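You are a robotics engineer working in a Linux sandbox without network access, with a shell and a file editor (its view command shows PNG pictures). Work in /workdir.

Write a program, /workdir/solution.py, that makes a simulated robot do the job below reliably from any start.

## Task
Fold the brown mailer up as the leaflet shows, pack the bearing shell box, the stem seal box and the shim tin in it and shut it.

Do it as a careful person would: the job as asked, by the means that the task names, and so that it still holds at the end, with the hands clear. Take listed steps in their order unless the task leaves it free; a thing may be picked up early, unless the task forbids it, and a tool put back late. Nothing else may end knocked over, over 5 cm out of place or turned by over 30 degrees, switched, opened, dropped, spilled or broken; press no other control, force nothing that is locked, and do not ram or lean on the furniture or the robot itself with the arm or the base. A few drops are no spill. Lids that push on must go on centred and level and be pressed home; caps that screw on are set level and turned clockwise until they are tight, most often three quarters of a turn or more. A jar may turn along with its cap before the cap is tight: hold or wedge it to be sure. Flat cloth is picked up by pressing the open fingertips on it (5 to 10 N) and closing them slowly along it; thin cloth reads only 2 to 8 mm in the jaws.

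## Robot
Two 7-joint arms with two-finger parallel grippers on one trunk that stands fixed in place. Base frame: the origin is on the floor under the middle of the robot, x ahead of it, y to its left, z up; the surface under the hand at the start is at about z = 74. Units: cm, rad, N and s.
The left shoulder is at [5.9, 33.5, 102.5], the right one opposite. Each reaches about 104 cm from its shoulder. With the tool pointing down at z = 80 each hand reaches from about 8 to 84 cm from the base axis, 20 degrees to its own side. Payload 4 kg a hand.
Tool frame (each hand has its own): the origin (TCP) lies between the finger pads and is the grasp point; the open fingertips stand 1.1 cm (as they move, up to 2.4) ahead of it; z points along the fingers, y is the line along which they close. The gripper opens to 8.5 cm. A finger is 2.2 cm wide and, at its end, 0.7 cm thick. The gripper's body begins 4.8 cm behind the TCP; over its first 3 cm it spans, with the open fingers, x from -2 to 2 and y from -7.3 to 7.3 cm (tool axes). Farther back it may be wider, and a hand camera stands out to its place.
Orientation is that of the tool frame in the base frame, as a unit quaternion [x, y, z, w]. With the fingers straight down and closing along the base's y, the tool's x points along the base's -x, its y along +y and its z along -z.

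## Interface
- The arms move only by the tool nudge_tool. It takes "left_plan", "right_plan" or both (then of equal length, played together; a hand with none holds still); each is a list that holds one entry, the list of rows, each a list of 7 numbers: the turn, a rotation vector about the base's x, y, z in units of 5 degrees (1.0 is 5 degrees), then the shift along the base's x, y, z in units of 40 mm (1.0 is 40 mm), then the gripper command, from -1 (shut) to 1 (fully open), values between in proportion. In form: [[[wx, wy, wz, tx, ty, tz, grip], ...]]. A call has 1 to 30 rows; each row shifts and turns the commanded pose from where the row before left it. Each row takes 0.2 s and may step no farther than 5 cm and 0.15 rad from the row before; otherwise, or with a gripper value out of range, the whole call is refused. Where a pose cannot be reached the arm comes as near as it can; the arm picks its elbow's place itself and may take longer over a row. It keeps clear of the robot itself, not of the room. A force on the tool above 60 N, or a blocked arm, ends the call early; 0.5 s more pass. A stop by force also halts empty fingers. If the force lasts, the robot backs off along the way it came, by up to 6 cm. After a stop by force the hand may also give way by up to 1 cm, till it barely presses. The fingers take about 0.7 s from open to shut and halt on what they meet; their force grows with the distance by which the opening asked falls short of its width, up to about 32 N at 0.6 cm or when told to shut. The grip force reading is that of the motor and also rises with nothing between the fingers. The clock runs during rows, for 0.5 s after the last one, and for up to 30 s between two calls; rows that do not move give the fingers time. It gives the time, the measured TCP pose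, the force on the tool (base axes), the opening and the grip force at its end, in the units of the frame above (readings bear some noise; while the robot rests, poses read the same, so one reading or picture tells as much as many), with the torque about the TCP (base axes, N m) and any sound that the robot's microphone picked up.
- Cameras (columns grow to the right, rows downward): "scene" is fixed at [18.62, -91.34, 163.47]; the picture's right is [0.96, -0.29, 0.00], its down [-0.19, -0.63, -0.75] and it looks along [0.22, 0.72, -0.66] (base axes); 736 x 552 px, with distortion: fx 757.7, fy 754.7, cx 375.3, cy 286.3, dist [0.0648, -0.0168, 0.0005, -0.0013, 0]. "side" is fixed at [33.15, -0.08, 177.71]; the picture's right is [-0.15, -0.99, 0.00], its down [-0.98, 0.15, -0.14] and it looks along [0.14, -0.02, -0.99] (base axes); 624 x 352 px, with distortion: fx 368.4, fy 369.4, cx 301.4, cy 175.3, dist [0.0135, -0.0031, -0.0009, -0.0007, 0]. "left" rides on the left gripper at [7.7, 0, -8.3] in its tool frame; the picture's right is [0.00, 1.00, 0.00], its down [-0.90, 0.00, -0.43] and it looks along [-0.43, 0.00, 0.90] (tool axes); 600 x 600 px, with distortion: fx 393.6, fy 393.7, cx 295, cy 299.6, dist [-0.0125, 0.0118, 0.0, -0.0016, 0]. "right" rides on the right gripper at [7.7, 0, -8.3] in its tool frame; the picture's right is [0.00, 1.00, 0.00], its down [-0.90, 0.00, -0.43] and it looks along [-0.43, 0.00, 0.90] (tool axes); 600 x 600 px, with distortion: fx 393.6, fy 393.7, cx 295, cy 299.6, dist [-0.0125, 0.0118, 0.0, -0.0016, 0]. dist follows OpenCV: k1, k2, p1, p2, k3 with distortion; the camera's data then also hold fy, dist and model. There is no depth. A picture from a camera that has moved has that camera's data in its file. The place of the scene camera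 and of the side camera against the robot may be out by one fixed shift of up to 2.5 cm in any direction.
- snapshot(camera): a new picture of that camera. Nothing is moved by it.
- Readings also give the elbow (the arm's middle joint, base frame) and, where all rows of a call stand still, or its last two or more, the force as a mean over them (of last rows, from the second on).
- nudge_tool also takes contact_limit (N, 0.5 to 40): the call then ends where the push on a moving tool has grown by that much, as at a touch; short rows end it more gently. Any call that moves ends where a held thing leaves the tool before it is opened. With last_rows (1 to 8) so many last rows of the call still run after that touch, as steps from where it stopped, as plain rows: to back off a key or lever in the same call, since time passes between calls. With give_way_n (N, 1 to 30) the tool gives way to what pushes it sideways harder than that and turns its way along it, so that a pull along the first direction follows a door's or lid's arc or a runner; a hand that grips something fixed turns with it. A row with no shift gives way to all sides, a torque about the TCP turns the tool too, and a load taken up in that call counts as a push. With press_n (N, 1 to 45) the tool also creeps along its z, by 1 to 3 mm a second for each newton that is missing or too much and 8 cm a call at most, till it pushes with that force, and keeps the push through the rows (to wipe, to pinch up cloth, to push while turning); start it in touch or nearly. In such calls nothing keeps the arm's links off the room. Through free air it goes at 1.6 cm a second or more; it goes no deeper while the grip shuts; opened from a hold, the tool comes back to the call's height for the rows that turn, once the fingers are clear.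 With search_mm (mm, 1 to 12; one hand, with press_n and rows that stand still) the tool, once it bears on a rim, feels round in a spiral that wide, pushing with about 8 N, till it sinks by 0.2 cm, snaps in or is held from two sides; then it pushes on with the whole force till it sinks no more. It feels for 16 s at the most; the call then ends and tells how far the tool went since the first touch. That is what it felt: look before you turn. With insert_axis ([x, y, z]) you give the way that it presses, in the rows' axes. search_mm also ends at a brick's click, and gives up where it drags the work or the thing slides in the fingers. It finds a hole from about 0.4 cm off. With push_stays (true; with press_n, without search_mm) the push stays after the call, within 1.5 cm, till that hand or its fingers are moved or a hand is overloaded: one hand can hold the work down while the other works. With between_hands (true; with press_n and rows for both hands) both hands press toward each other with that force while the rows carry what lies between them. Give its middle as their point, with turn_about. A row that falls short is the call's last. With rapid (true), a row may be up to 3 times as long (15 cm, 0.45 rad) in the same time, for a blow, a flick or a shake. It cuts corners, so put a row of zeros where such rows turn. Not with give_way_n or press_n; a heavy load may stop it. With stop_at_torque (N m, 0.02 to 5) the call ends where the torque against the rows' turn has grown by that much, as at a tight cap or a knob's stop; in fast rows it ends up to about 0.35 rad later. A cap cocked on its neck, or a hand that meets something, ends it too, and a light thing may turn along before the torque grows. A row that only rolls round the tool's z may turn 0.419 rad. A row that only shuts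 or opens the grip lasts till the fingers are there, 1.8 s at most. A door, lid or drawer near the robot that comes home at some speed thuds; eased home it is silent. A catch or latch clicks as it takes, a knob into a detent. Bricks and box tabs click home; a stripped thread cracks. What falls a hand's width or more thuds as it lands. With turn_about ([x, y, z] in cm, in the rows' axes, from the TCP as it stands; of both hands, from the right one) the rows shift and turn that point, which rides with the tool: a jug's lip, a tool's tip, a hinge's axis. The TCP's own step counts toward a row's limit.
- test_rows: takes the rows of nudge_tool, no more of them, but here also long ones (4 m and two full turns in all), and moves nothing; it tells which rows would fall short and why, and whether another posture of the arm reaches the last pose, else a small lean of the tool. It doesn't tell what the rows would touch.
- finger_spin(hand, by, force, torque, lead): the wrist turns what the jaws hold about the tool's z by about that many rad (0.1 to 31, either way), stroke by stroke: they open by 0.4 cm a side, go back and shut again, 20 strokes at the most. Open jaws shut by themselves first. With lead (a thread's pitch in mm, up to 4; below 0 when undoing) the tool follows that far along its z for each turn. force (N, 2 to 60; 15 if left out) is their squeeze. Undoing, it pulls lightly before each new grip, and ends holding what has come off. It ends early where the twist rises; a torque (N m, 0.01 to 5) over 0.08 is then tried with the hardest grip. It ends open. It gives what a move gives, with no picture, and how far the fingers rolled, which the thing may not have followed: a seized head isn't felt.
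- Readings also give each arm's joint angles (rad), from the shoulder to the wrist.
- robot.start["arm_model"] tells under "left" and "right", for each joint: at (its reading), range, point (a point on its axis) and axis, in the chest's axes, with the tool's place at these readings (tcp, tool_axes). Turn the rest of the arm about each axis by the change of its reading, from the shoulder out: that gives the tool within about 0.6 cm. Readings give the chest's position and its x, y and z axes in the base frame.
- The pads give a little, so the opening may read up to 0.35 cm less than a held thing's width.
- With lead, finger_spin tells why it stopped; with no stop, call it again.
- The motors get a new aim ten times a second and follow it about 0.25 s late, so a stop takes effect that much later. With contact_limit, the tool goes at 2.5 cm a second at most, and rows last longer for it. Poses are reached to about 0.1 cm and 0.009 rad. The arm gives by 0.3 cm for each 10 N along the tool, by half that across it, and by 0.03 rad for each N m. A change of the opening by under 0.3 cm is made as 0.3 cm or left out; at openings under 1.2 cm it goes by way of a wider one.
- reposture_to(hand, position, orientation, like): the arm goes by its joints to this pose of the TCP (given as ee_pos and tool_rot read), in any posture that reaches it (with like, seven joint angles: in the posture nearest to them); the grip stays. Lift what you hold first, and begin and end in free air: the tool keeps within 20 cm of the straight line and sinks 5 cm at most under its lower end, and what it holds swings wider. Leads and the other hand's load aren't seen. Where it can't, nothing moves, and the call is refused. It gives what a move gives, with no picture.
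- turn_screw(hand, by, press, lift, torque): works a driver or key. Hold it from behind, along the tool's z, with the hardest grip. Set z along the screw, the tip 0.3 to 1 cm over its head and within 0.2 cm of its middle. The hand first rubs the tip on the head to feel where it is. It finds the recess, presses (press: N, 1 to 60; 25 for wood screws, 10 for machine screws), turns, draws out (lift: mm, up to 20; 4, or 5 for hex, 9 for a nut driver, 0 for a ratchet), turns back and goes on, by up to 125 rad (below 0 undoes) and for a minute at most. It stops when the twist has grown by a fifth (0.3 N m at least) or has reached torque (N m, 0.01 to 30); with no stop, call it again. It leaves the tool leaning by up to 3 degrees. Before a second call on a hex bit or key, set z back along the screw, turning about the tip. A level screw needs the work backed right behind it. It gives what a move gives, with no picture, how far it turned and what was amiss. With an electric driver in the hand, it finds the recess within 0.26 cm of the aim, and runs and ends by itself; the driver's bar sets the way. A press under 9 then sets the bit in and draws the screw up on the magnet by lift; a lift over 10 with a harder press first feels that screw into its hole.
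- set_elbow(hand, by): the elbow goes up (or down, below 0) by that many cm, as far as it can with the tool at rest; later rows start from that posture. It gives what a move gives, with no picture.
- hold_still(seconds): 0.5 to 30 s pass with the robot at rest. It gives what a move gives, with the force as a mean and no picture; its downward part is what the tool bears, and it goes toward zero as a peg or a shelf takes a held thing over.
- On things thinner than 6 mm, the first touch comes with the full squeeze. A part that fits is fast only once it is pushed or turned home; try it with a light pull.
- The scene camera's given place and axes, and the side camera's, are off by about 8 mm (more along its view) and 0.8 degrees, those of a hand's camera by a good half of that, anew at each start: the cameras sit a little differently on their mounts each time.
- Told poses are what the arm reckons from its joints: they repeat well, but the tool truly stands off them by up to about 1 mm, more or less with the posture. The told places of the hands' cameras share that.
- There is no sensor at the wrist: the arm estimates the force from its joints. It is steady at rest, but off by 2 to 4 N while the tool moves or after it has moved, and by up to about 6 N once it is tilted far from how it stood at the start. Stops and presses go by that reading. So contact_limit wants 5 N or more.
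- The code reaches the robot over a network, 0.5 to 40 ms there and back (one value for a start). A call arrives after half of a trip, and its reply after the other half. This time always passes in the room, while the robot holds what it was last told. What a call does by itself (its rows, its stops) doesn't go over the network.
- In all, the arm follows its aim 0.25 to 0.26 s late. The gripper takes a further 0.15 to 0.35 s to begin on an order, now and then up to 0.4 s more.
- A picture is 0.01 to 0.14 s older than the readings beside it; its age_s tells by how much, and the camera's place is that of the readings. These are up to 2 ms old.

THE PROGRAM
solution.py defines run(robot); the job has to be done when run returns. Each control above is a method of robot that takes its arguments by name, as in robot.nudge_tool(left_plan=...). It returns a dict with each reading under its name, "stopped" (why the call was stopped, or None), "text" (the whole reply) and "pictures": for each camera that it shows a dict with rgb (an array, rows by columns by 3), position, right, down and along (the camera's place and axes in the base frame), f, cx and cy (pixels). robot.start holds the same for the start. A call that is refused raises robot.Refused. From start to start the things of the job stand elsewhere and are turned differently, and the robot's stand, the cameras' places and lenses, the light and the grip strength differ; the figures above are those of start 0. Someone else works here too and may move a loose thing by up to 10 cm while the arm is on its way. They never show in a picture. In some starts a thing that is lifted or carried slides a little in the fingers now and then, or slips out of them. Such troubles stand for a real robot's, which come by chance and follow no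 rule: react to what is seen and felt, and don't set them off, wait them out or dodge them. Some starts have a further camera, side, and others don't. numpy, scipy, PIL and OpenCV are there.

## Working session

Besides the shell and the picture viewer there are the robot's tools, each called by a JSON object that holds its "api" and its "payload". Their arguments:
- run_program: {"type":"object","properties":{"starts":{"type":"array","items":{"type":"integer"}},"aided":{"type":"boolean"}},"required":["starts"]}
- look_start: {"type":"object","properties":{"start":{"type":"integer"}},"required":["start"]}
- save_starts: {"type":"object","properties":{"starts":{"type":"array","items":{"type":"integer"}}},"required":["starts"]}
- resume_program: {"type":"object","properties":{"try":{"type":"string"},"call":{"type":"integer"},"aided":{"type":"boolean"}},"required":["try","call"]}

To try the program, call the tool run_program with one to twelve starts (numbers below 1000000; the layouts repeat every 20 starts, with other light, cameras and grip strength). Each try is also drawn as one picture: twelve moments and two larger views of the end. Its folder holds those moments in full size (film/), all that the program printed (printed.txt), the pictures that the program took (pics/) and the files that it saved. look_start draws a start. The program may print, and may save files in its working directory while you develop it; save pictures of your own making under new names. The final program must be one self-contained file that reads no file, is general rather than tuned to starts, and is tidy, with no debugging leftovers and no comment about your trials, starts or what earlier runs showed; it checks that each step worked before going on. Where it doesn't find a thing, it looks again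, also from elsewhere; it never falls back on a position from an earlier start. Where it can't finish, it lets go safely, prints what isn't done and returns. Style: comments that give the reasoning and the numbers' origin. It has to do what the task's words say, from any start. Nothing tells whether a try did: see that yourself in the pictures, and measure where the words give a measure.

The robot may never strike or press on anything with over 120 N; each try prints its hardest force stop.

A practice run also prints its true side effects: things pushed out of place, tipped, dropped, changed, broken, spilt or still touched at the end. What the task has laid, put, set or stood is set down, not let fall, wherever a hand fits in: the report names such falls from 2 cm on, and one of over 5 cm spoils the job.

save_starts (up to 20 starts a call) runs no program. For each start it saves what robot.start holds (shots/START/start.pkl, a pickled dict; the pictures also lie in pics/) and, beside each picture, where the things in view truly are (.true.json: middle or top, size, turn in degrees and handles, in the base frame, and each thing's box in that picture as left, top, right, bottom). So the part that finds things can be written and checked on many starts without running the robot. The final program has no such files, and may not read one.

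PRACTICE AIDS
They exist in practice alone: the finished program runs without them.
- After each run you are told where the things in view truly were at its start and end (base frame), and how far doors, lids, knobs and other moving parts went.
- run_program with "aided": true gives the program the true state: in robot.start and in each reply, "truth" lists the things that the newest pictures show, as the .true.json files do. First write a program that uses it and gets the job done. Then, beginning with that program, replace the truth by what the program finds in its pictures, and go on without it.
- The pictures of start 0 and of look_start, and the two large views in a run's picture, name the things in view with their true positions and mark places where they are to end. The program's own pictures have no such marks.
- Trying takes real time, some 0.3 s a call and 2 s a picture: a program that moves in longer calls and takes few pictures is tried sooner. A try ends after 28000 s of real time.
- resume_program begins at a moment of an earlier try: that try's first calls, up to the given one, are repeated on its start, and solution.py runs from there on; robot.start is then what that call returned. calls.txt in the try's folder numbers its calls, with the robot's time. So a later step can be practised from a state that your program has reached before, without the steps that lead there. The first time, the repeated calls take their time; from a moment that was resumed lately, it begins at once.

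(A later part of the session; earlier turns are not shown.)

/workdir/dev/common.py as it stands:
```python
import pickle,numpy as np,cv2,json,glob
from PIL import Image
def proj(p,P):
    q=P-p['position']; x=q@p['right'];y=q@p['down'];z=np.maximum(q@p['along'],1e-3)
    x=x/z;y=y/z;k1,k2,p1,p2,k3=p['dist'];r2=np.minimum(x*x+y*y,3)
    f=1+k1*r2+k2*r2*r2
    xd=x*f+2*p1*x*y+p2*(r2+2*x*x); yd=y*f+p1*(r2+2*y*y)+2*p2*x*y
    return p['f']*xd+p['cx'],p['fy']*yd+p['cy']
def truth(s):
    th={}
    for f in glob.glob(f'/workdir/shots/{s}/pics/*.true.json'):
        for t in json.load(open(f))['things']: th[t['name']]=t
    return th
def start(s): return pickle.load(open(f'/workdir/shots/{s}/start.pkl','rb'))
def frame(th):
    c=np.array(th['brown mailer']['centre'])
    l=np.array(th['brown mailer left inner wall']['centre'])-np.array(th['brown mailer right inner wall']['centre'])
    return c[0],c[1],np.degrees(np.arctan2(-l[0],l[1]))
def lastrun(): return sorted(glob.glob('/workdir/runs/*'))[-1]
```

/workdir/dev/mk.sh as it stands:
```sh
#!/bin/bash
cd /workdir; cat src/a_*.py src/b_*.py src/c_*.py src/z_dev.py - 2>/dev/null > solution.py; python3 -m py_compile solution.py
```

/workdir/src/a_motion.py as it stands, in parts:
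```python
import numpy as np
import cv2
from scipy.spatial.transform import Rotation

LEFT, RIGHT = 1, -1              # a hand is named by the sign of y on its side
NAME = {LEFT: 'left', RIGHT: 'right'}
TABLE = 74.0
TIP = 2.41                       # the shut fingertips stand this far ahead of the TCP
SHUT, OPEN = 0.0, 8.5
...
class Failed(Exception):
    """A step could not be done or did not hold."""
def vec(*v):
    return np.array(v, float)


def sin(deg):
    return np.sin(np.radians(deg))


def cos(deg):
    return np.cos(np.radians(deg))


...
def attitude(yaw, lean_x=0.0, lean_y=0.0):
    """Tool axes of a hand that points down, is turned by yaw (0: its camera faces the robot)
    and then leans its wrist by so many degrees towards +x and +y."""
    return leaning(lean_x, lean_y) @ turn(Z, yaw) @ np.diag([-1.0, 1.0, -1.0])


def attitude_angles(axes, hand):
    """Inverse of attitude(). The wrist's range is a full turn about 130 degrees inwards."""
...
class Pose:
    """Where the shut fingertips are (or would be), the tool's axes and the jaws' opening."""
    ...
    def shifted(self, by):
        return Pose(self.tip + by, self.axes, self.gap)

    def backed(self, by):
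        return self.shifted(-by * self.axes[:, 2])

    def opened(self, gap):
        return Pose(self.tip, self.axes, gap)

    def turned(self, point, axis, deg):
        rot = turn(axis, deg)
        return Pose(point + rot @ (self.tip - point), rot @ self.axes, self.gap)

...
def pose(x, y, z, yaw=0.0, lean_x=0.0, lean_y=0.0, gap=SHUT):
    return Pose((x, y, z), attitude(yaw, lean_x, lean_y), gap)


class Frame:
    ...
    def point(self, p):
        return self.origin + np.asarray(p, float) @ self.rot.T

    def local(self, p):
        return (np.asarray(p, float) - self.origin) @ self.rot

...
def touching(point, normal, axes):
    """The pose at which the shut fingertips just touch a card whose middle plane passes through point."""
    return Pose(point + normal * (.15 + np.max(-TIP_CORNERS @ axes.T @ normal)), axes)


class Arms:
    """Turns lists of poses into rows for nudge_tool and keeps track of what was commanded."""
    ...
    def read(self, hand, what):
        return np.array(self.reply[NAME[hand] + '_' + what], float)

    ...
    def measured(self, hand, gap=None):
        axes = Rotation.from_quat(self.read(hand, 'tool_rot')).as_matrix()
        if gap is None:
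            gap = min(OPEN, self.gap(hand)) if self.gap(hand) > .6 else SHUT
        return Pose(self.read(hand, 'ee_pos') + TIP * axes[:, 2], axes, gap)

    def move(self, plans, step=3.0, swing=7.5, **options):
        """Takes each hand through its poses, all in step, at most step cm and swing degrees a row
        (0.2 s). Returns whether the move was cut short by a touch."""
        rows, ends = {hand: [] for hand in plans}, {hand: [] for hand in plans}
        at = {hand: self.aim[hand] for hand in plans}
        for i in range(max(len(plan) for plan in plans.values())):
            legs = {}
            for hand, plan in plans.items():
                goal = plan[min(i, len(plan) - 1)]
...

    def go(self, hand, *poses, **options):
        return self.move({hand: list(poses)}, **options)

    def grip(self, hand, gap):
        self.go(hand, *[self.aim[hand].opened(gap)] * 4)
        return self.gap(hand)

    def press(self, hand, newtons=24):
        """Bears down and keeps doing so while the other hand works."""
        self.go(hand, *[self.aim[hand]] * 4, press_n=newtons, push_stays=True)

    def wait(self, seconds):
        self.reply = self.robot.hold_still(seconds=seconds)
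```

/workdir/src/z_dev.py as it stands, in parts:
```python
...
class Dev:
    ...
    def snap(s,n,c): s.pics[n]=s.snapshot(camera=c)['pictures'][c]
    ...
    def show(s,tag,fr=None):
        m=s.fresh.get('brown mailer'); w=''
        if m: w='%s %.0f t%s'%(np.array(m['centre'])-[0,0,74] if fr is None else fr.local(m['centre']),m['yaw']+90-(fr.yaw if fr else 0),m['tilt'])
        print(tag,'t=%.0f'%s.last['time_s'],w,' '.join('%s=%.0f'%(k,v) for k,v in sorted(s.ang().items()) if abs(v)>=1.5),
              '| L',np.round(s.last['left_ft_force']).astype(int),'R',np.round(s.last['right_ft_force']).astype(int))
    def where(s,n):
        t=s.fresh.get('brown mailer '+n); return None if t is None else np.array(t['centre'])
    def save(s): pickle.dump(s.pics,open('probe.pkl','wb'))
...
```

View /workdir/dev/scenes0.png

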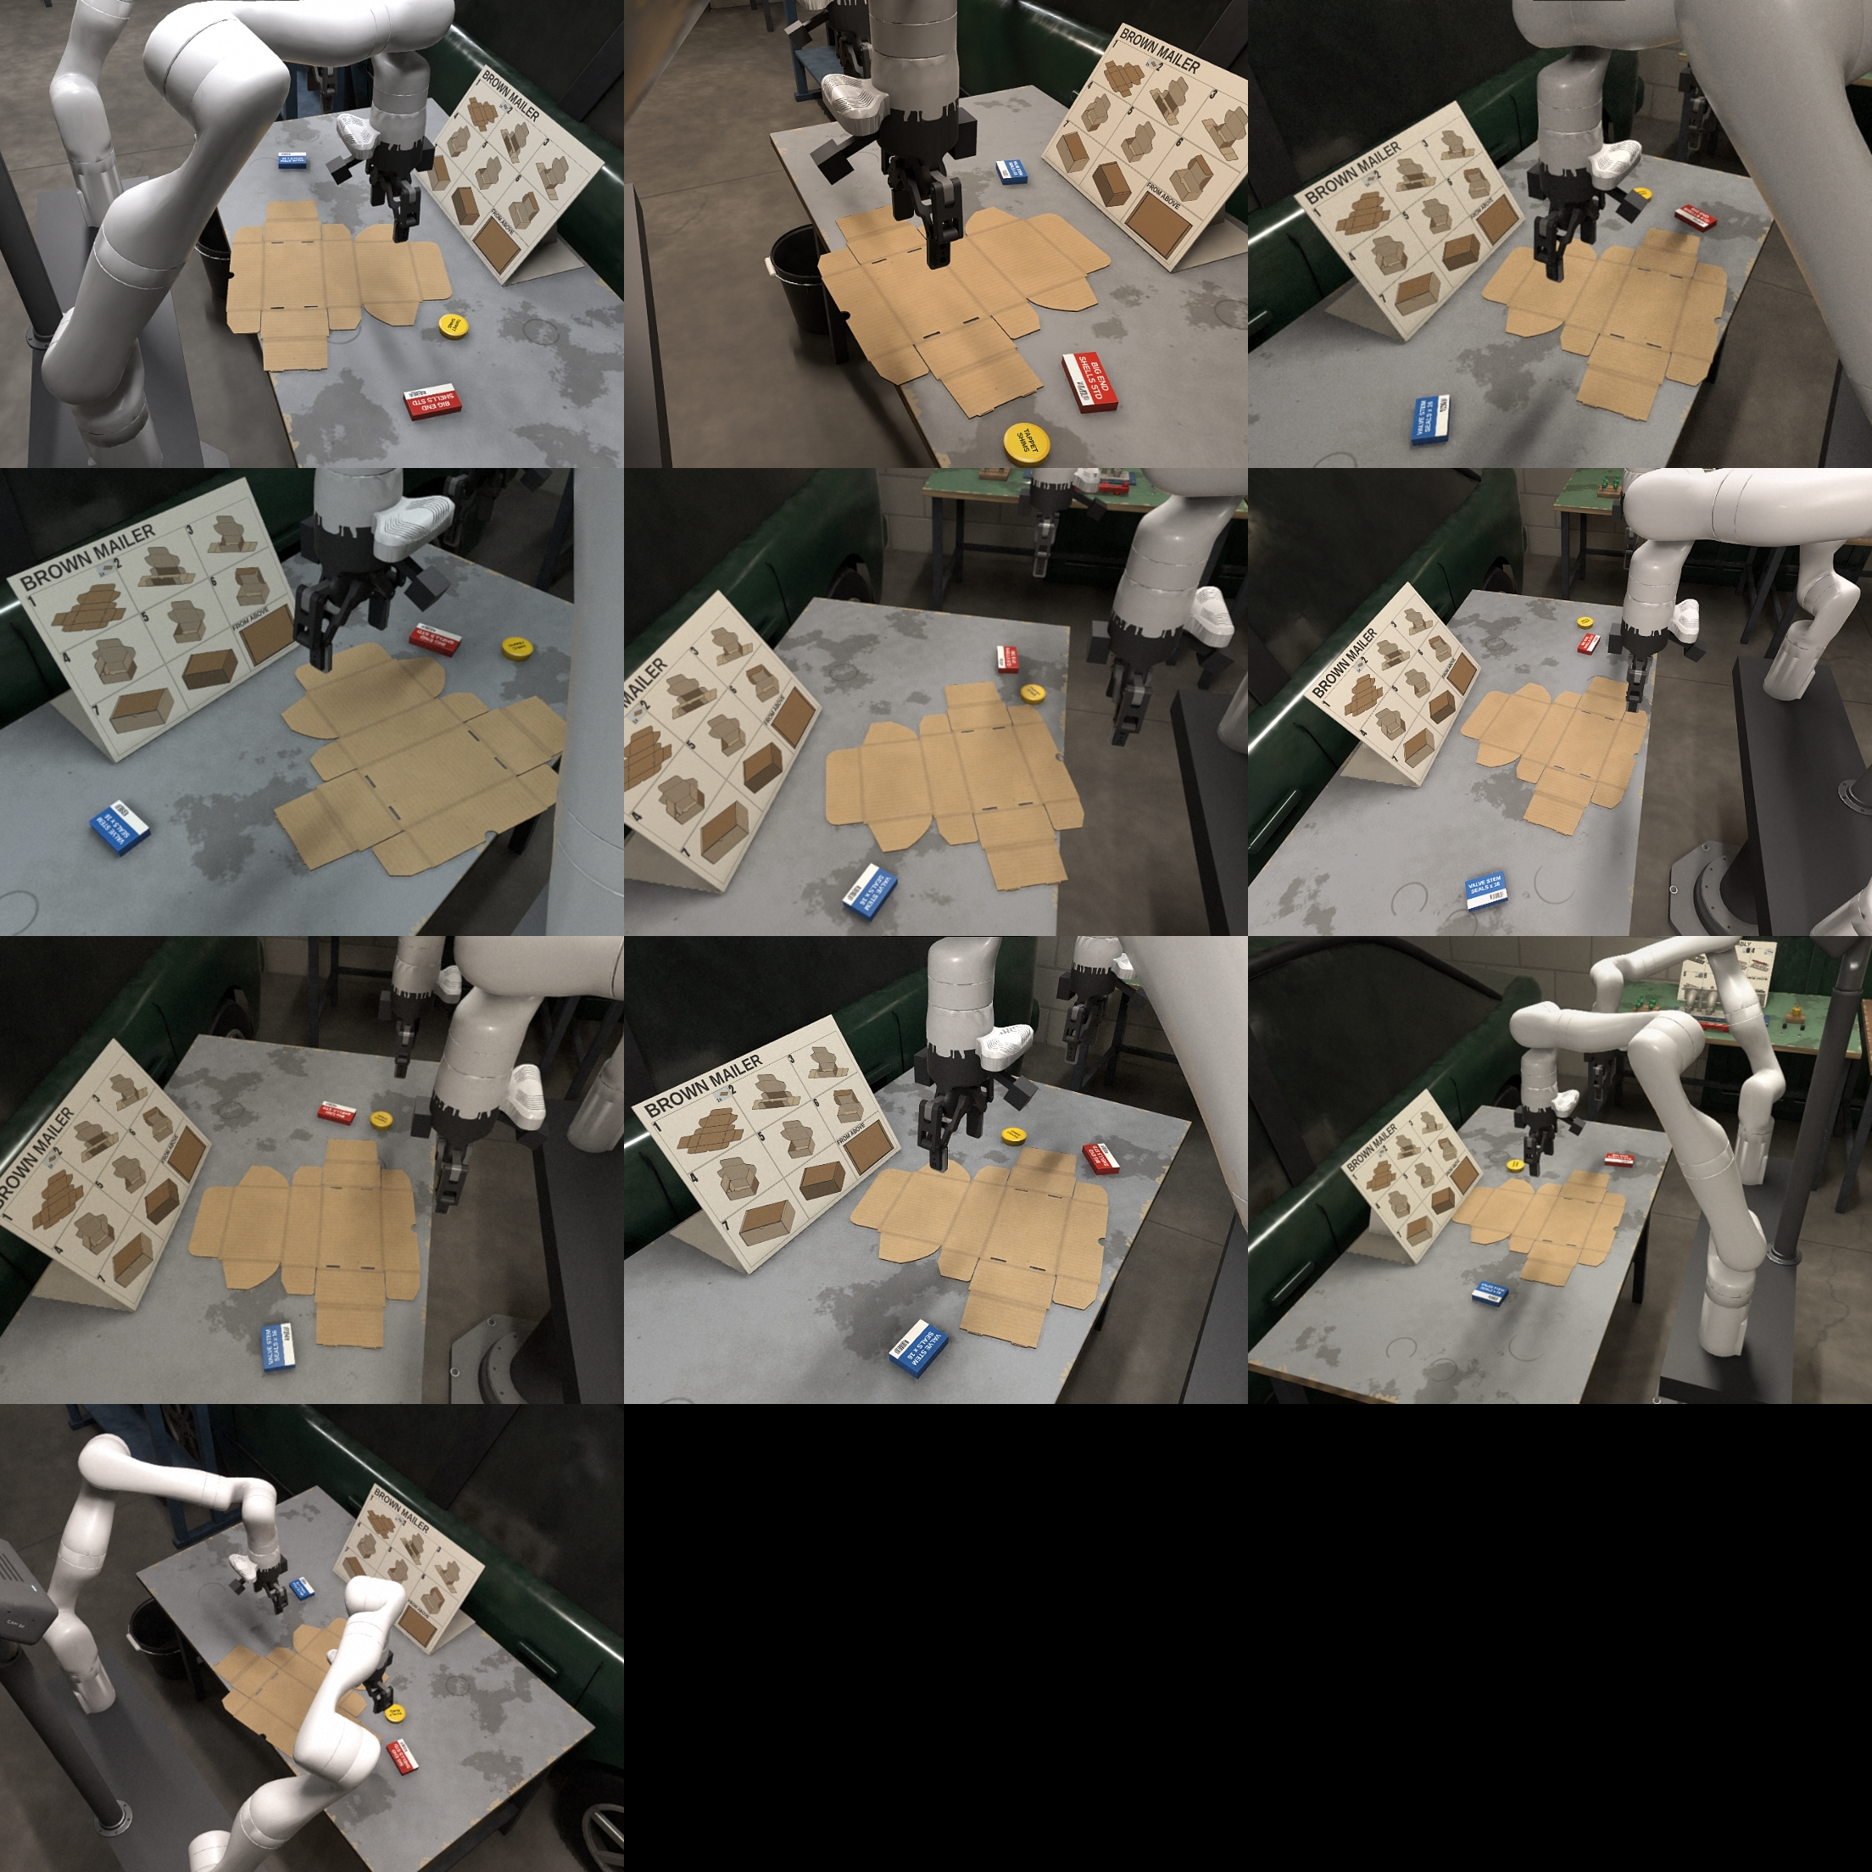

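View /workdir/dev/a.png

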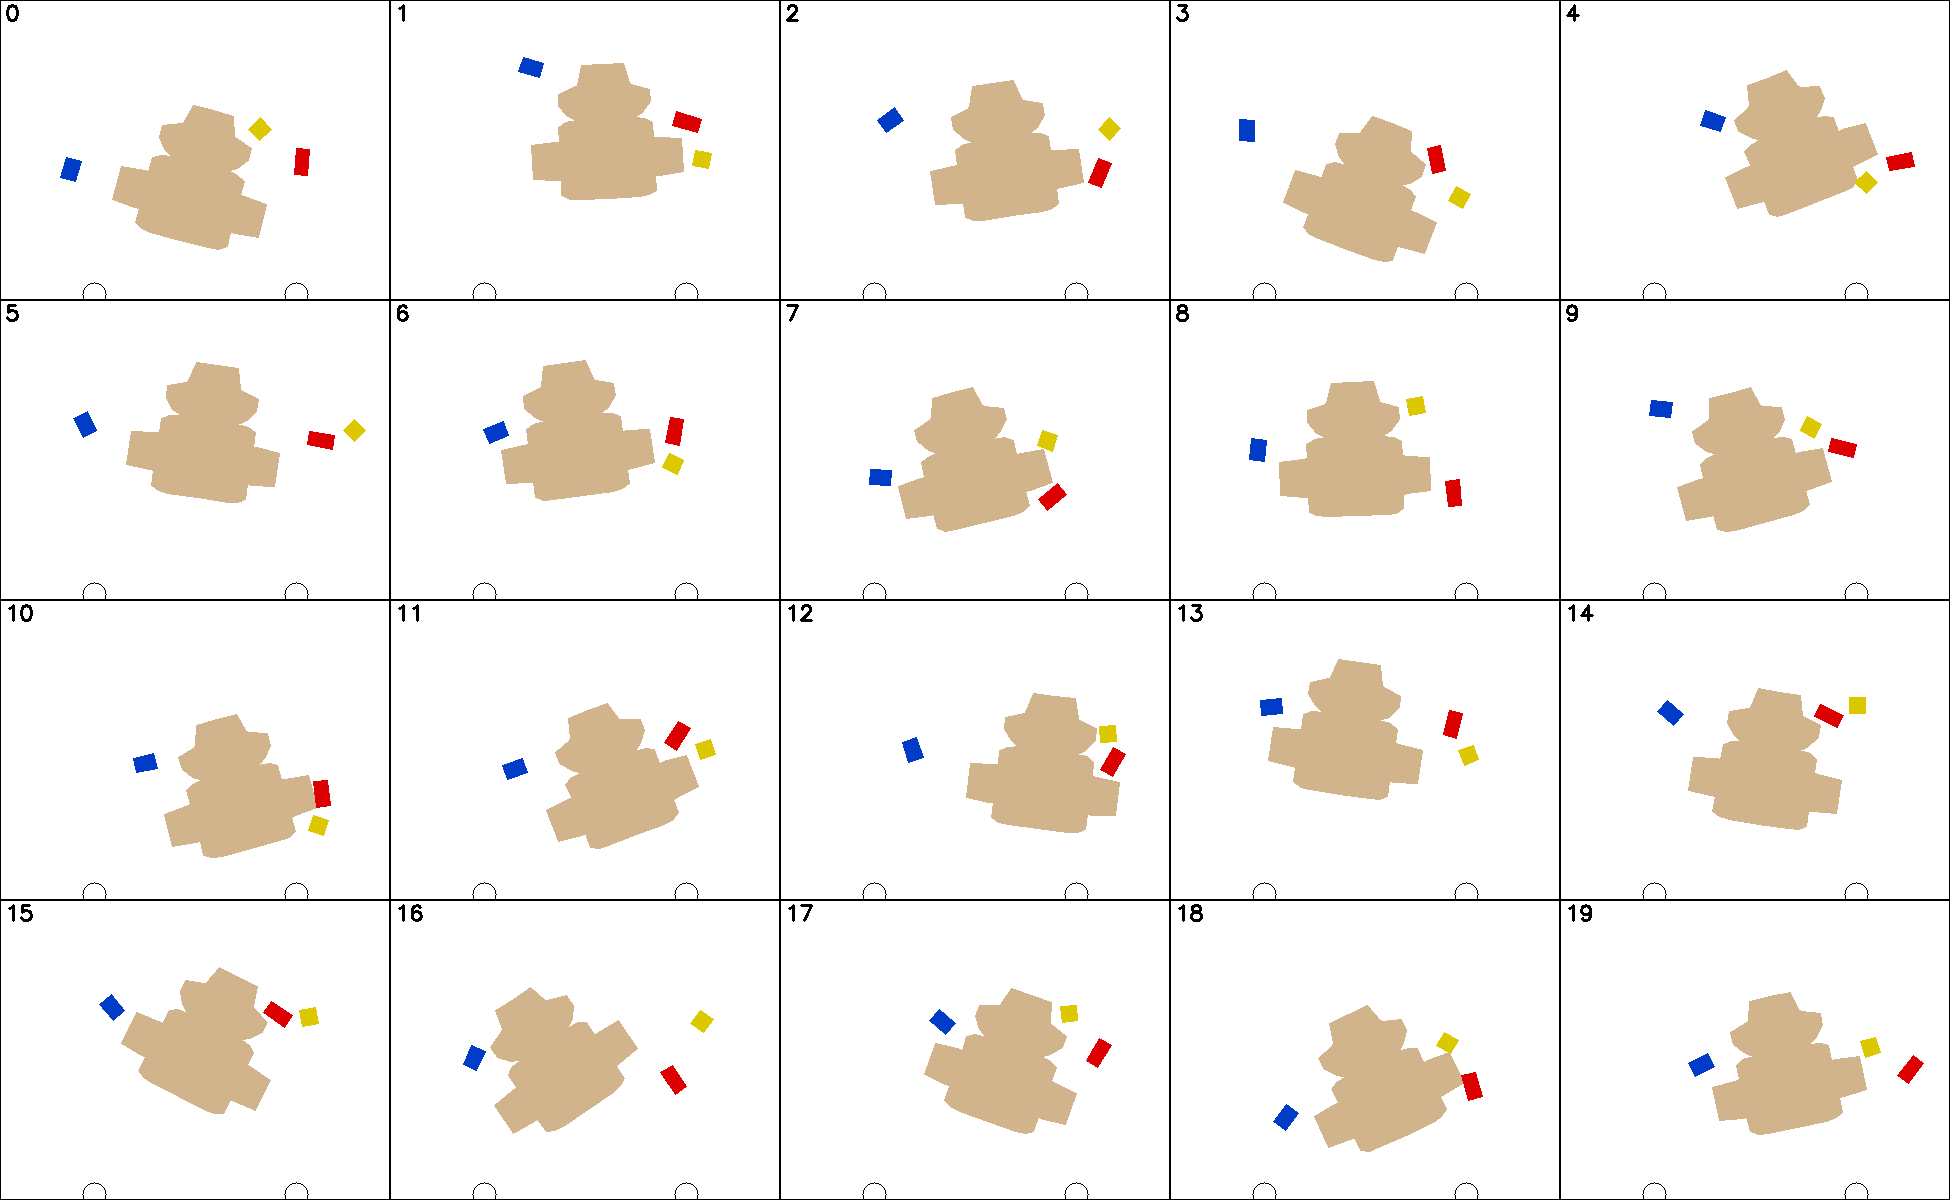

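```bash
cd /workdir/dev; python3 -c "
from common import *
ims=[start(s)['pictures'][c]['rgb'] for s,c in((8,'left'),(8,'right'),(10,'right'))]
Image.fromarray(np.hstack(ims)).resize((1500,500)).save('a.png')
for s in range(20):
    d=start(s);print(s,d['left_ee_pos'],d['right_ee_pos'],d['pictures']['left']['f'],list(d['pictures']),d['pictures']['scene']['position'])
"
```

```text
0 [51.28, 17.98, 104.71] [49.65, -22.04, 105.14] 393.6 ['scene', 'right', 'left', 'side'] [ 18.62 -91.34 163.47]
1 [53.33, 10.52, 99.93] [46.91, -27.52, 100.79] 393.6 ['scene', 'right', 'left', 'side'] [ 27.67 -74.38 134.31]
2 [53.19, 11.12, 99.88] [50.58, -36.99, 97.38] 393.6 ['scene', 'right', 'left', 'side'] [ 27.75  59.   141.34]
3 [42.03, 18.66, 108.12] [50.6, -19.84, 101.48] 393.6 ['scene', 'right', 'left', 'side'] [ 10.92  59.82 149.24]
4 [37.63, -1.01, 103.58] [49.65, -43.23, 102.92] 393.6 ['scene', 'right', 'left', 'side'] [ 49.06  50.74 146.38]
5 [45.36, 7.45, 103.45] [51.46, -37.87, 106.02] 393.6 ['scene', 'right', 'left', 'side'] [ 45.72  62.73 150.86]
6 [43.3, 15.59, 106.08] [50.73, -19.43, 99.92] 393.6 ['scene', 'right', 'left', 'side'] [ 50.67  59.62 152.97]
7 [51.31, 17.92, 100.22] [49.32, -22.79, 98.67] 393.6 ['scene', 'right', 'left', 'side'] [ 23.14  67.54 138.62]
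8 [49.1, 23.08, 105.54] [48.33, -24.8, 100.39] 393.6 ['scene', 'right', 'left', 'side'] [  6.66 133.45 179.09]
9 [51.5, 17.34, 97.59] [49.41, -22.57, 105.31] 393.6 ['scene', 'right', 'left', 'side'] [ -2.65 -73.63 219.71]
10 [37.58, -2.08, 98.94] [51.39, -55.11, 100.23] 393.6 ['scene', 'right', 'left', 'side'] [ 26.85  51.65 138.25]
11 [53.43, 9.92, 98.07] [47.99, -40.36, 103.12] 393.6 ['scene', 'right', 'left', 'side'] [ 26.23  55.53 140.06]
12 [37.51, -1.19, 98.17] [40.88, -46.78, 108.21] 393.6 ['scene', 'right', 'left', 'side'] [ 26.54  65.54 176.46]
13 [51.88, 16.27, 103.78] [48.98, -23.44, 105.81] 393.6 ['scene', 'right', 'left', 'side'] [ 13.59  79.72 222.89]
14 [51.74, 16.64, 98.48] [53.58, -34.14, 98.4] 393.6 ['scene', 'right', 'left', 'side'] [ 44.31  65.11 144.51]
15 [53.01, 11.95, 102.53] [49.81, -21.64, 104.45] 393.6 ['scene', 'right', 'left', 'side'] [ 46.49  51.18 152.37]
16 [52.32, 14.83, 101.57] [49.46, -22.54, 102.82] 393.6 ['scene', 'right', 'left', 'side'] [ 26.96  58.42 153.34]
17 [37.43, 3.73, 103.38] [43.39, -32.72, 105.0] 393.6 ['scene', 'right', 'left', 'side'] [ 32.36  43.05 150.86]
18 [45.46, 7.25, 104.43] [46.34, -28.34, 102.2] 393.6 ['scene', 'right', 'left', 'side'] [ 18.35  61.08 133.59]
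19 [37.63, -1.06, 105.96] [50.16, -37.67, 101.2] 393.6 ['scene', 'right', 'left', 'side'] [ 44.02  50.63 143.75]
```

View /workdir/dev/a.png

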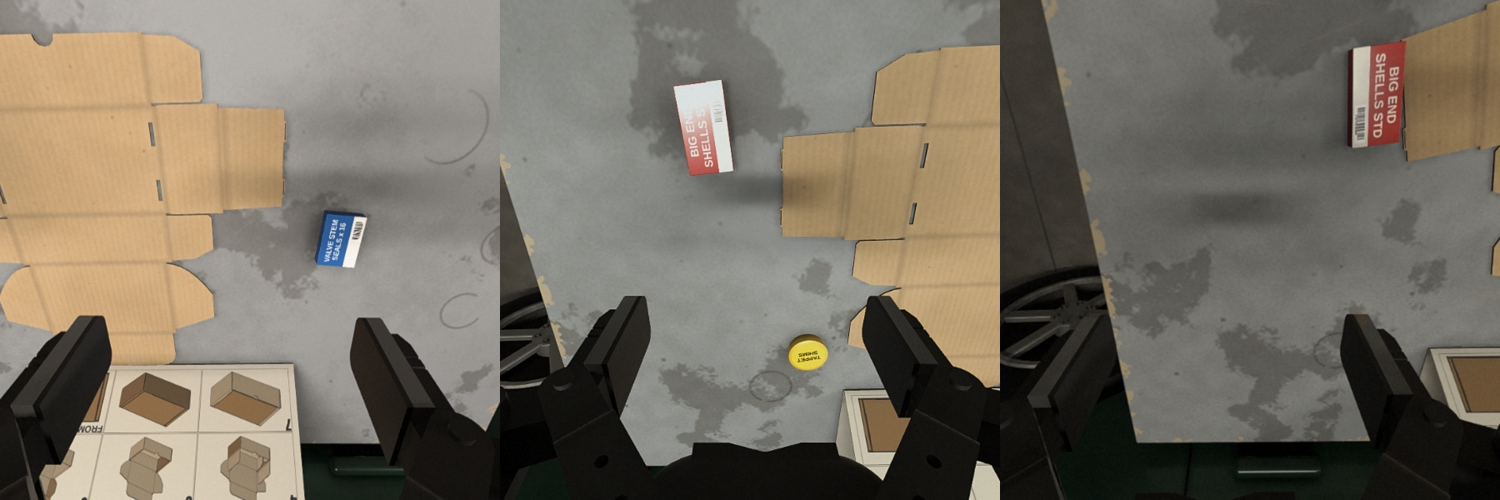

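```bash
cd /workdir; python3 - <<'E'
s=open('src/a_motion.py').read()
i=s.index("    def move(self, plans"); j=s.index("    def go(self")
s=s[:i]+'''    def rows(self, plans, step, swing):
        """Cuts the legs between the poses into rows; gives them and the pose that each ends at."""
        rows, ends = {hand: [] for hand in plans}, {hand: [self.aim[hand]] for hand in plans}
        for i in range(max(len(plan) for plan in plans.values())):
            legs = {}
            for hand, plan in plans.items():
                goal = plan[min(i, len(plan) - 1)]
                start, end = (np.r_[p.tip, attitude_angles(p.axes, hand)] for p in (ends[hand][-1], goal))
                legs[hand] = start, end - start, goal.gap
            count = max(max(np.linalg.norm(d[:3]) / step, np.linalg.norm(d[3:]) / swing) for _, d, _ in legs.values())
            count = max(1, int(np.ceil(count - 1e-6)))
            for hand, (start, change, gap) in legs.items():
                for k in range(1, count + 1):
                    old, new = ends[hand][-1], pose(*(start + change * k / count), gap)
                    spin = Rotation.from_matrix(new.axes @ old.axes.T).as_rotvec()
                    shift = new.backed(TIP).tip - old.backed(TIP).tip
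                    rows[hand].append(np.r_[np.degrees(spin) / 5, shift / 4, 2 * gap / OPEN - 1].tolist())
                    ends[hand].append(new)
        return rows, {hand: poses[1:] for hand, poses in ends.items()}

    def move(self, plans, step=3.0, swing=7.0, **options):
        """Takes each hand through its poses, all in step, at most step cm and swing degrees a row
        (0.2 s). Returns whether the move was cut short by a touch."""
        while plans:
            rows, ends = self.rows(plans, step, swing)
            done = min(30, *(len(r) for r in rows.values()))
            self.reply = self.robot.nudge_tool(
                **{NAME[hand] + '_plan': [rows[hand][:done]] for hand in plans}, **options)
            stop, short = self.reply['stopped'], 'out of reach' in self.reply['text']
            for hand in plans:
                self.aim[hand] = ends[hand][done - 1]
                if stop or short or 'press_n' in options:
                    self.aim[hand] = self.measured(hand, self.aim[hand].gap)
            if short:
                raise Failed('a pose was out of reach')
            if stop and 'left the tool' in stop:
                # Also told of jaws that were only shut on themselves; a real hold is checked by its user.
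                row = re.search(r'row (\\d+)', stop)
                done = int(row.group(1)) if row else done
            elif stop and 'contact_limit' in options:
                return True
            elif stop:
                raise Failed('a move was stopped: ' + stop)
            plans = {hand: poses[done:] for hand, poses in ends.items() if poses[done:]}
        return False

'''+s[j:]
s=s.replace("import numpy as np\nimport cv2\n","import re\n\nimport cv2\nimport numpy as np\n")
open('src/a_motion.py','w').write(s)
E
cat > src/c_job.py <<'E'


# The blank, in its own frame: origin under the floor's middle, x towards the lid, y to the left.
HALF_X, HALF_Y = 6.15, 10.32     # the floor's creases
WALL = 6.92                      # from a floor crease to the wall's top
CARD = .3


class Job:
    def __init__(self, robot):
        self.robot, self.arms = robot, Arms(robot)
        self.box = None

    def look(self):
        D.snap('look', 'side')
        self.box = D.frame()

    def rest(self, hand):
        return pose(42, self.box.origin[1] + 24 * hand, TABLE + 28, 0, gap=SHUT)

    def clear(self, *hands):
        self.arms.move({hand: [self.rest(hand)] for hand in hands or NAME})

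    def front_wall(self):
        arms = self.arms
        # The end of the wall that is nearer to the table's edge is lifted.
        end = 4 * np.sign(self.box.yaw)
        hand = LEFT if self.box.origin[1] < 0 else RIGHT
        holder = -hand
        lean = -20
        axes = attitude(90, lean)
        up, face = -axes[:, 2], vec(cos(lean), 0, -sin(lean))
        hinge = vec(-HALF_X, end * hand, CARD / 2)

        def pushing(angle, inside=0.0):
            along, outward = vec(-cos(angle), 0, sin(angle)), vec(-sin(angle), 0, -cos(angle))
            if angle < 90 + lean:
                return Pose(hinge + WALL * along + .15 * outward - 2 * up + (inside - 1.35) * face, axes)
            return touching(hinge + 5.2 * along, outward, axes)

        hold = pose(4, (end * hand - 2) * hand * holder, CARD, 90, 10)
        arms.go(holder, self.box(hold.backed(12), holder))
        for _ in range(5):
            need = self.box.point((-HALF_X - WALL, end, 0))[0] - (self.edge - 2.2)
            print('need',need)
            if need < .4:
                break
            arms.go(holder, self.box(hold.backed(.4), holder))
            arms.press(holder, 12)
            arms.go(holder, arms.aim[holder].shifted(-X * min(2 * need, 8)), step=.7, press_n=12)
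            arms.go(holder, arms.aim[holder].backed(3))
            self.look()
        box = self.box
        arms.go(holder, box(hold.backed(.4), holder))
        arms.press(holder)
        arms.go(hand, arms.aim[hand].turned(arms.aim[hand].tip, Z, 90 * hand).opened(SHUT), box(pushing(0, -.8).backed(14), hand))
        arms.go(hand, box(pushing(0, -.8).backed(3.5), hand))
        if arms.go(hand, box(pushing(0, -.8), hand), step=.5, contact_limit=8):
            raise Failed('table in the way')
        arms.go(hand, box(pushing(0, .3), hand), step=.3); D.show('touch',box)
        for aa in ((5,10,15,20),(30,40,50,60),range(70,146,15)):
            arms.go(hand, *[box(pushing(a, .3), hand) for a in aa], step=.8); D.show('%d'%aa[-1],box)
        arms.go(hand, box(pushing(148), hand), step=.8); D.show('148',box)
        arms.wait(5); D.show('held',box)
        arms.go(hand, *[box(pushing(a), hand) for a in (130, 110, 90, 75)], step=1.5)
        arms.move({h: [arms.aim[h].backed(14)] for h in NAME})
        self.clear()
        self.look()
        D.show('done',box)
E
cat > dev/edge.py <<'E'
from common import *
for s in range(20):
    p=start(s)['pictures'];x0,y0,a=frame(truth(s));o=[]
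    for c in('side','scene'):
        xs=np.arange(19,55,.2);ys=np.arange(y0-50,y0+50,.5)
        P=np.stack(np.broadcast_arrays(xs[:,None],ys[None],74.),-1)
        u,v=proj(p[c],P);g=cv2.remap(p[c]['rgb'][...,2].astype('f4'),u.astype('f4'),v.astype('f4'),1)
        d=np.clip(g[3:]-g[:-3],-20,20).mean(1);o.append(round(xs[d.argmax()]+.3,1))
    print(s,o,round(x0-o[0],1),end=' | ')
E
cd dev; python3 edge.py
```

```text
0 [np.float64(30.5), np.float64(30.5)] 10.3 | 1 [np.float64(41.5), np.float64(44.3)] 13.7 | 2 [np.float64(35.9), np.float64(33.9)] 13.3 | 3 [np.float64(23.7), np.float64(25.7)] 13.7 | 4 [np.float64(39.7), np.float64(39.7)] 13.1 | 5 [np.float64(40.9), np.float64(40.3)] 14.3 | 6 [np.float64(40.1), np.float64(40.5)] 15.8 | 7 [np.float64(31.3), np.float64(31.1)] 15.4 | 8 [np.float64(30.1), np.float64(29.7)] 19.2 | 9 [np.float64(35.1), np.float64(33.7)] 11.6 | 10 [np.float64(24.5), np.float64(25.1)] 13.4 | 11 [np.float64(30.9), np.float64(29.1)] 11.1 | 12 [np.float64(30.1), np.float64(30.1)] 14.8 | 13 [np.float64(40.3), np.float64(40.1)] 16.0 | 14 [np.float64(34.5), np.float64(19.5)] 11.9 | 15 [np.float64(41.1), np.float64(40.1)] 13.2 | 16 [np.float64(34.7), np.float64(36.1)] 14.5 | 17 [np.float64(21.1), np.float64(35.5)] 25.7 | 18 [np.float64(25.1), np.float64(23.5)] 16.5 | 19 [np.float64(19.7), np.float64(36.3)] 25.5 | 
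```

```bash
cd /workdir; cat >> src/z_dev.py <<'E'
EDGES={(41,2):30.5,(55,-7):42.5,(49,-10):35,(37,2):24.5,(53,-15):39.7,(55,-3):40.5,(56,2):40.2,(47,0):31.2,(49,3):29.8,(38,-15):24.6,(42,-12):30,(45,-22):30.1,(56,7):40.2,(54,0):40.4,(49,6):35.3,(42,-8):24.3}
def edge(j): return EDGES[min(EDGES,key=lambda k:np.hypot(*(j.box.origin[:2]-k)))]
E
dev/mk.sh <<'E'
def test(j):
    j.look(); j.edge=edge(j)
    j.front_wall()
E
```

```text
(no output)
```

{"api": "run_program", "payload": {"starts": [8,3], "aided": true}}

```text
start 8: the program ran to its end; ended at 48 s after 27 calls; force stops 0; side effects: none; picture: runs/024_start8/film.png
truly, at the start (base frame, cm): brown mailer middle [49.3, 3.4, 74.1], turned -88.0 degrees; bearing shell box middle [43.7, -29.4, 74.8], turned -174.0 degrees; brown mailer inside top [49.7, 3.4, 74.3], turned -88.0 degrees; stem seal box middle [58.2, 35.8, 74.8], turned 175.0 degrees; shim tin middle [72.9, -16.8, 74.8], turned -79.0 degrees; brown mailer right inner wall middle [50.0, -17.9, 74.2], turned to 0.0 degrees (shut 90.0, open 0.0); brown mailer right wall top middle [49.8, -14.2, 74.2], turned to 0.0 degrees (shut 90.0, open 0.0); brown mailer right outer wall middle [49.7, -10.4, 74.1], turned to -0.0 degrees (shut 90.0, open 0.0); brown mailer right front ear middle [40.2, -9.7, 74.2], turned to -0.0 degrees (shut 90.0, open 0.0); brown mailer left inner wall middle [48.6, 24.7, 74.1], turned to 0.0 degrees (shut 90.0, open 0.0); brown mailer left wall top middle [48.7, 21.0, 74.1], turned to 0.0 degrees (shut 90.0, open 0.0); brown mailer left outer wall middle [48.8, 17.2, 74.1], turned to -0.0 degrees (shut 90.0, open 0.0); brown mailer right back ear middle [59.2, -9.1, 74.1], turned to 0.0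 degrees (shut 90.0, open 0.0); brown mailer left back ear middle [58.3, 16.4, 74.1], turned to 0.0 degrees (shut 90.0, open 0.0); brown mailer left front ear middle [39.4, 15.8, 74.1], turned to -0.0 degrees (shut 90.0, open 0.0); brown mailer left lid wing middle [68.0, 15.8, 74.1], turned to 0.0 degrees (shut 90.0, open 0.0)
truly, at the end (base frame, cm): brown mailer middle [40.5, 2.7, 74.1], turned -83.0 degrees; bearing shell box middle [43.7, -29.4, 74.8], turned -174.0 degrees; brown mailer inside top [40.9, 2.8, 74.3], turned -83.0 degrees; stem seal box middle [58.2, 35.8, 74.8], turned 175.0 degrees; shim tin middle [72.9, -16.8, 74.8], turned -79.0 degrees; brown mailer left inner wall middle [37.9, 23.9, 74.2], turned to -0.0 degrees (shut 90.0, open 0.0); brown mailer right front ear middle [35.5, -10.7, 77.4], turned to -1.0 degrees (shut 90.0, open 0.0); brown mailer left wall top middle [38.3, 20.2, 74.2], turned to 0.0 degrees (shut 90.0, open 0.0); brown mailer left front ear middle [32.3, 14.6, 77.4], turned to -1.0 degrees (shut 90.0, open 0.0); brown mailer right inner wall middle [43.2, -18.4, 74.2], turned to 0.0 degrees (shut 90.0, open 0.0); brown mailer right wall top middle [42.7, -14.7, 74.2], turned to -0.0 degrees (shut 90.0, open 0.0); brown mailer left outer wall middle [38.8, 16.4, 74.2], turned to 0.1 degrees (shut 90.0, open 0.0); brown mailer left back ear middle [48.3, 16.6, 74.2], turned to 0.1 degrees (shut 90.0, open 0.0); brown mailer right outer wall middle [42.3, -10.9, 74.2], turned to 0.0 degrees (shut 90.0, open 0.0); brown mailer right back ear middle [51.5, -8.7, 74.2], turned to 0.0 degrees (shut 90.0, open 0.0); brown mailer left lid wing middle [58.0, 16.8, 74.2], turned to 0.0 degrees (shut 90.0, open 0.0)
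truly, parts that move: brown mailer right inner wall turns from 90 (shut) to 0 (open) degrees: 0 at the start, 0 to 0 on the way, 0 at the end; brown mailer right wall top turns from 90 (shut) to 0 (open) degrees: 0 at the start, 0 to 0 on the way, -0 at the end; brown mailer right outer wall turns from 90 (shut) to 0 (open) degrees: -0 at the start, -0 to 0.1 on the way, 0 at the end; brown mailer right front ear turns from 90 (shut) to 0 (open) degrees: -0 at the start, -10.4 to -0 on the way, -1 at the end; brown mailer left inner wall turns from 90 (shut) to 0 (open) degrees: 0 at the start, 0 to 0 on the way, -0 at the end; brown mailer left wall top turns from 90 (shut) to 0 (open) degrees: 0 at the start, 0 to 0 on the way, 0 at the end; brown mailer left outer wall turns from 90 (shut) to 0 (open) degrees: -0 at the start, -0 to 0.2 on the way, 0.1 at the end; brown mailer right back ear turns from 90 (shut) to 0 (open) degrees: 0 at the start, 0 to 0 on the way, 0 at the end
need 8.507107852951485
need 3.2417855321401206
need -0.6582098268459404
touch t=28 [0.  0.  0.1] 0 t0  | L [-5  2 25] R [-3 -3  0]
20 t=30 [ 0.09 -0.11  0.2 ] 0 t1 F=16 | L [-5  2 26] R [-4 -2 -3]
60 t=32 [ 0.09 -0.11  0.1 ] 0 t0 F=59 | L [-5  2 25] R [-4 -2  0]
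145 t=35 [ 0.09 -0.11  0.1 ] 0 t0 F=138 lfe=-5 rfe=-5 | L [-4  2 24] R [-6 -3  6]
148 t=36 [ 0.09 -0.11  0.1 ] 0 t0 F=140 lfe=-10 rfe=-10 | L [-4  2 24] R [-8 -5  8]
held t=41 [ 0.09 -0.11  0.1 ] 0 t0 F=140 lfe=-10 rfe=-10 | L [-4  2 24] R [-8 -4  7]
done t=48 [ 0.09 -0.11  0.1 ] 0 t0  | L [0 1 0] R [0 1 2]

start 3: the program ran to its end; ended at 14 s after 10 calls; force stops 0; side effects: mailer is still touched; picture: runs/024_start3/film.png
truly, at the start (base frame, cm): brown mailer middle [37.4, 1.9, 74.1], turned -110.0 degrees; bearing shell box middle [55.0, -23.7, 74.8], turned 11.0 degrees; brown mailer inside top [37.8, 1.7, 74.3], turned -110.0 degrees; stem seal box middle [64.7, 39.5, 74.8], turned -2.0 degrees; shim tin middle [42.4, -31.3, 74.8], turned -121.0 degrees; brown mailer right lid wing middle [51.3, -15.7, 74.1], turned to 0.0 degrees (shut 90.0, open 0.0); brown mailer right back ear middle [41.9, -13.3, 74.1], turned to 0.0 degrees (shut 90.0, open 0.0); brown mailer lid middle [55.3, -4.6, 74.1], turned to -0.0 degrees (shut 90.0, open 0.0); brown mailer tuck flap middle [63.8, -7.7, 74.1], turned to -0.0 degrees (shut 90.0, open 0.0); brown mailer back wall middle [46.5, -1.4, 74.1], turned to -0.0 degrees (shut 90.0, open 0.0); brown mailer right wall top middle [31.4, -14.6, 74.1], turned to 0.0 degrees (shut 90.0, open 0.0); brown mailer right outer wall middle [32.7, -11.1, 74.1], turned to 0.0 degrees (shut 90.0, open 0.0); brown mailer left wall top middle [43.4, 18.4, 74.1], turned to 0.0 degrees (shut 90.0, open 0.0); brown mailer left outer wall middle [42.1, 14.8, 74.1], turned to 0.0 degrees (shut 90.0, open 0.0); brown mailer right inner wall middle [30.1, -18.1, 74.1], turned to 0.0 degrees (shut 90.0, open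 0.0); brown mailer left inner wall middle [44.7, 21.9, 74.1], turned to 0.0 degrees (shut 90.0, open 0.0)
truly, at the end (base frame, cm): brown mailer middle [35.8, 1.8, 74.1], turned -110.0 degrees; bearing shell box middle [55.0, -23.7, 74.8], turned 11.0 degrees; brown mailer inside top [36.2, 1.7, 74.3], turned -110.0 degrees; stem seal box middle [64.7, 39.5, 74.8], turned -2.0 degrees; shim tin middle [42.4, -31.3, 74.8], turned -121.0 degrees; brown mailer back wall middle [44.8, -1.5, 74.1], turned to 0.0 degrees (shut 90.0, open 0.0); brown mailer right back ear middle [40.2, -13.4, 74.1], turned to 0.0 degrees (shut 90.0, open 0.0); brown mailer right outer wall middle [31.0, -11.1, 74.1], turned to 0.0 degrees (shut 90.0, open 0.0); brown mailer front wall middle [26.8, 5.2, 74.2], turned to 0.0 degrees (shut 90.0, open 0.0); brown mailer lid middle [53.6, -4.8, 74.2], turned to -0.0 degrees (shut 90.0, open 0.0); brown mailer left back ear middle [49.1, 10.5, 74.2], turned to 0.0 degrees (shut 90.0, open 0.0); brown mailer right wall top middle [29.6, -14.7, 74.2], turned to -0.0 degrees (shut 90.0, open 0.0); brown mailer left outer wall middle [40.6, 14.7, 74.2], turned to 0.0 degrees (shut 90.0, open 0.0); brown mailer right front ear middle [22.5, -6.8, 74.2], turned to 0.0 degrees (shut 90.0, open 0.0); brown mailer right lid wing middle [49.6, -15.9, 74.2], turned to 0.0 degrees (shut 90.0, open 0.0); brown mailer right inner wall middle [28.3, -18.2, 74.2], turned to -0.0 degrees (shut 90.0, open 0.0)
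truly, parts that move: brown mailer right lid wing turns from 90 (shut) to 0 (open) degrees: 0 at the start, 0 to 0 on the way, 0 at the end; brown mailer right back ear turns from 90 (shut) to 0 (open) degrees: 0 at the start, 0 to 0 on the way, 0 at the end; brown mailer lid turns from 90 (shut) to 0 (open) degrees: -0 at the start, -0 to -0 on the way, -0 at the end; brown mailer tuck flap turns from 90 (shut) to 0 (open) degrees: -0 at the start, -0 to -0 on the way, -0 at the end; brown mailer back wall turns from 90 (shut) to 0 (open) degrees: -0 at the start, -0 to -0 on the way, 0 at the end; brown mailer right wall top turns from 90 (shut) to 0 (open) degrees: 0 at the start, 0 to 0 on the way, -0 at the end; brown mailer right outer wall turns from 90 (shut) to 0 (open) degrees: 0 at the start, 0 to 0 on the way, 0 at the end; brown mailer left wall top turns from 90 (shut) to 0 (open) degrees: 0 at the start, 0 to 0 on the way, 0 at the end
need 1.4494307836234874
need -0.14714840625381598
  note: right hand out of reach, approached as far as the arm can: row 16 (row 16: the arm would meet the other arm; short by 2.9 cm and 0.035 rad)
FAILED a pose was out of reach
at fail t=14 [35.8  1.8  0.1] -20 t0  | L [ 0  3 25] R [ 2  0 -1]
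```

```bash
cd /workdir; python3 - <<'E'
s=open('src/c_job.py').read()
s=s.replace('''        box = self.box
        arms.go(holder, box(hold.backed(.4), holder))
        arms.press(holder)
        arms.go(hand, arms.aim[hand].turned(arms.aim[hand].tip, Z, 90 * hand).opened(SHUT), box(pushing(0, -.8).backed(14), hand))
        arms.go(hand, box(pushing(0, -.8).backed(3.5), hand))
''','''        box = self.box
        self.clear()
        arms.go(hand, box(pushing(0, -.8).backed(14), hand), box(pushing(0, -.8).backed(3.5), hand))
        arms.go(holder, box(hold.backed(12), holder), box(hold.backed(.4), holder))
        arms.press(holder)
''').replace('''        arms.move({h: [arms.aim[h].backed(14)] for h in NAME})
        self.clear()
''','''        arms.move({h: [arms.aim[h].backed(14)] for h in NAME})
        self.clear(holder)
        self.clear(hand)
''')
s+='''
    def back_wall(self):
        arms, box = self.arms, self.box
        hand = LEFT if box.yaw > 0 else RIGHT
        holder = -hand
        hold = pose(-HALF_X - .3, 3, 3.5, 90, -5)
        arms.go(holder, box(hold.backed(12).opened(4), holder), box(hold.opened(4), holder))
        print('gap', arms.grip(holder, SHUT))

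        def holding(tilt):
            return box(hold.turned(vec(0, 25, 0), X, -tilt), holder)

        slant = 25
        along, camera = -vec(sin(slant), cos(slant), 0), vec(cos(slant), -sin(slant), 0)
        grasp = Pose((9.8, 11.7, CARD / 2), np.c_[camera, np.cross(along, camera), along])

        def turning(tilt, angle, flex):
            return box(grasp.turned(vec(0, 10, CARD / 2), X, flex).turned(vec(HALF_X, 0, CARD / 2), Y, -angle)
                       .turned(vec(0, -25, 0), X, tilt), hand)

        arms.go(holder, *[holding(t) for t in (5, 10, 15, 20)], step=1, swing=2.5)
        arms.wait(1);D.snap('a','side'); D.show('tilted', box)
        for n,p in (('%s back ear'%NAME[hand],(9.6,12.8,.15)),('%s inner wall'%NAME[hand],(0,21.3,.15)),('tuck flap',(28.1,0,.15))):
            w=D.where(n)
            if w is not None: print(n,box.local(w),box.local(box(Pose(p,np.eye(3)).turned(vec(0,-25,0),X,20),hand).tip))
        start = turning(20, 0, 0).opened(5)
        arms.go(hand, start.backed(9).shifted(8 * Z), start.backed(7), start)
        print('gap', arms.grip(hand, SHUT)); D.show('pinched', box)
        path = np.linspace((20, 0, 0), (0, 50, 15), 11)[1:]
        arms.move({hand: [turning(*p) for p in path], holder: [holding(p[0]) for p in path]}, step=1, swing=3)
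        D.show('50', box)
        arms.grip(holder, 4)
        arms.go(holder, arms.aim[holder].backed(8), self.rest(holder))
        D.show('free', box)
        for aa in ((60,70,80,90),(100,110,120),(128,136)):
            arms.go(hand, *[turning(0, a, (90 - a) / 3) for a in aa], step=1, swing=4); D.show('%d'%aa[-1], box)
        arms.wait(5); D.snap('b','side'); D.show('held', box)
        arms.go(hand, *[turning(0, a, (90 - a) / 3 * (a > 90)) for a in (120, 105, 90, 80)], step=1, swing=4)
        arms.grip(hand, 3)
        arms.go(hand, arms.aim[hand].backed(7), arms.aim[hand].backed(10).shifted(8 * Z), self.rest(hand))
        self.look()
        D.show('done', box)
'''
open('src/c_job.py','w').write(s)
E
dev/mk.sh <<'E'
def test(j):
    j.look()
    j.back_wall()
E
tail -3 runs/024_start8/calls.txt
```

```text
25 44.9 s nudge_tool
26 48.2 s nudge_tool
27 48.2 s snapshot
```

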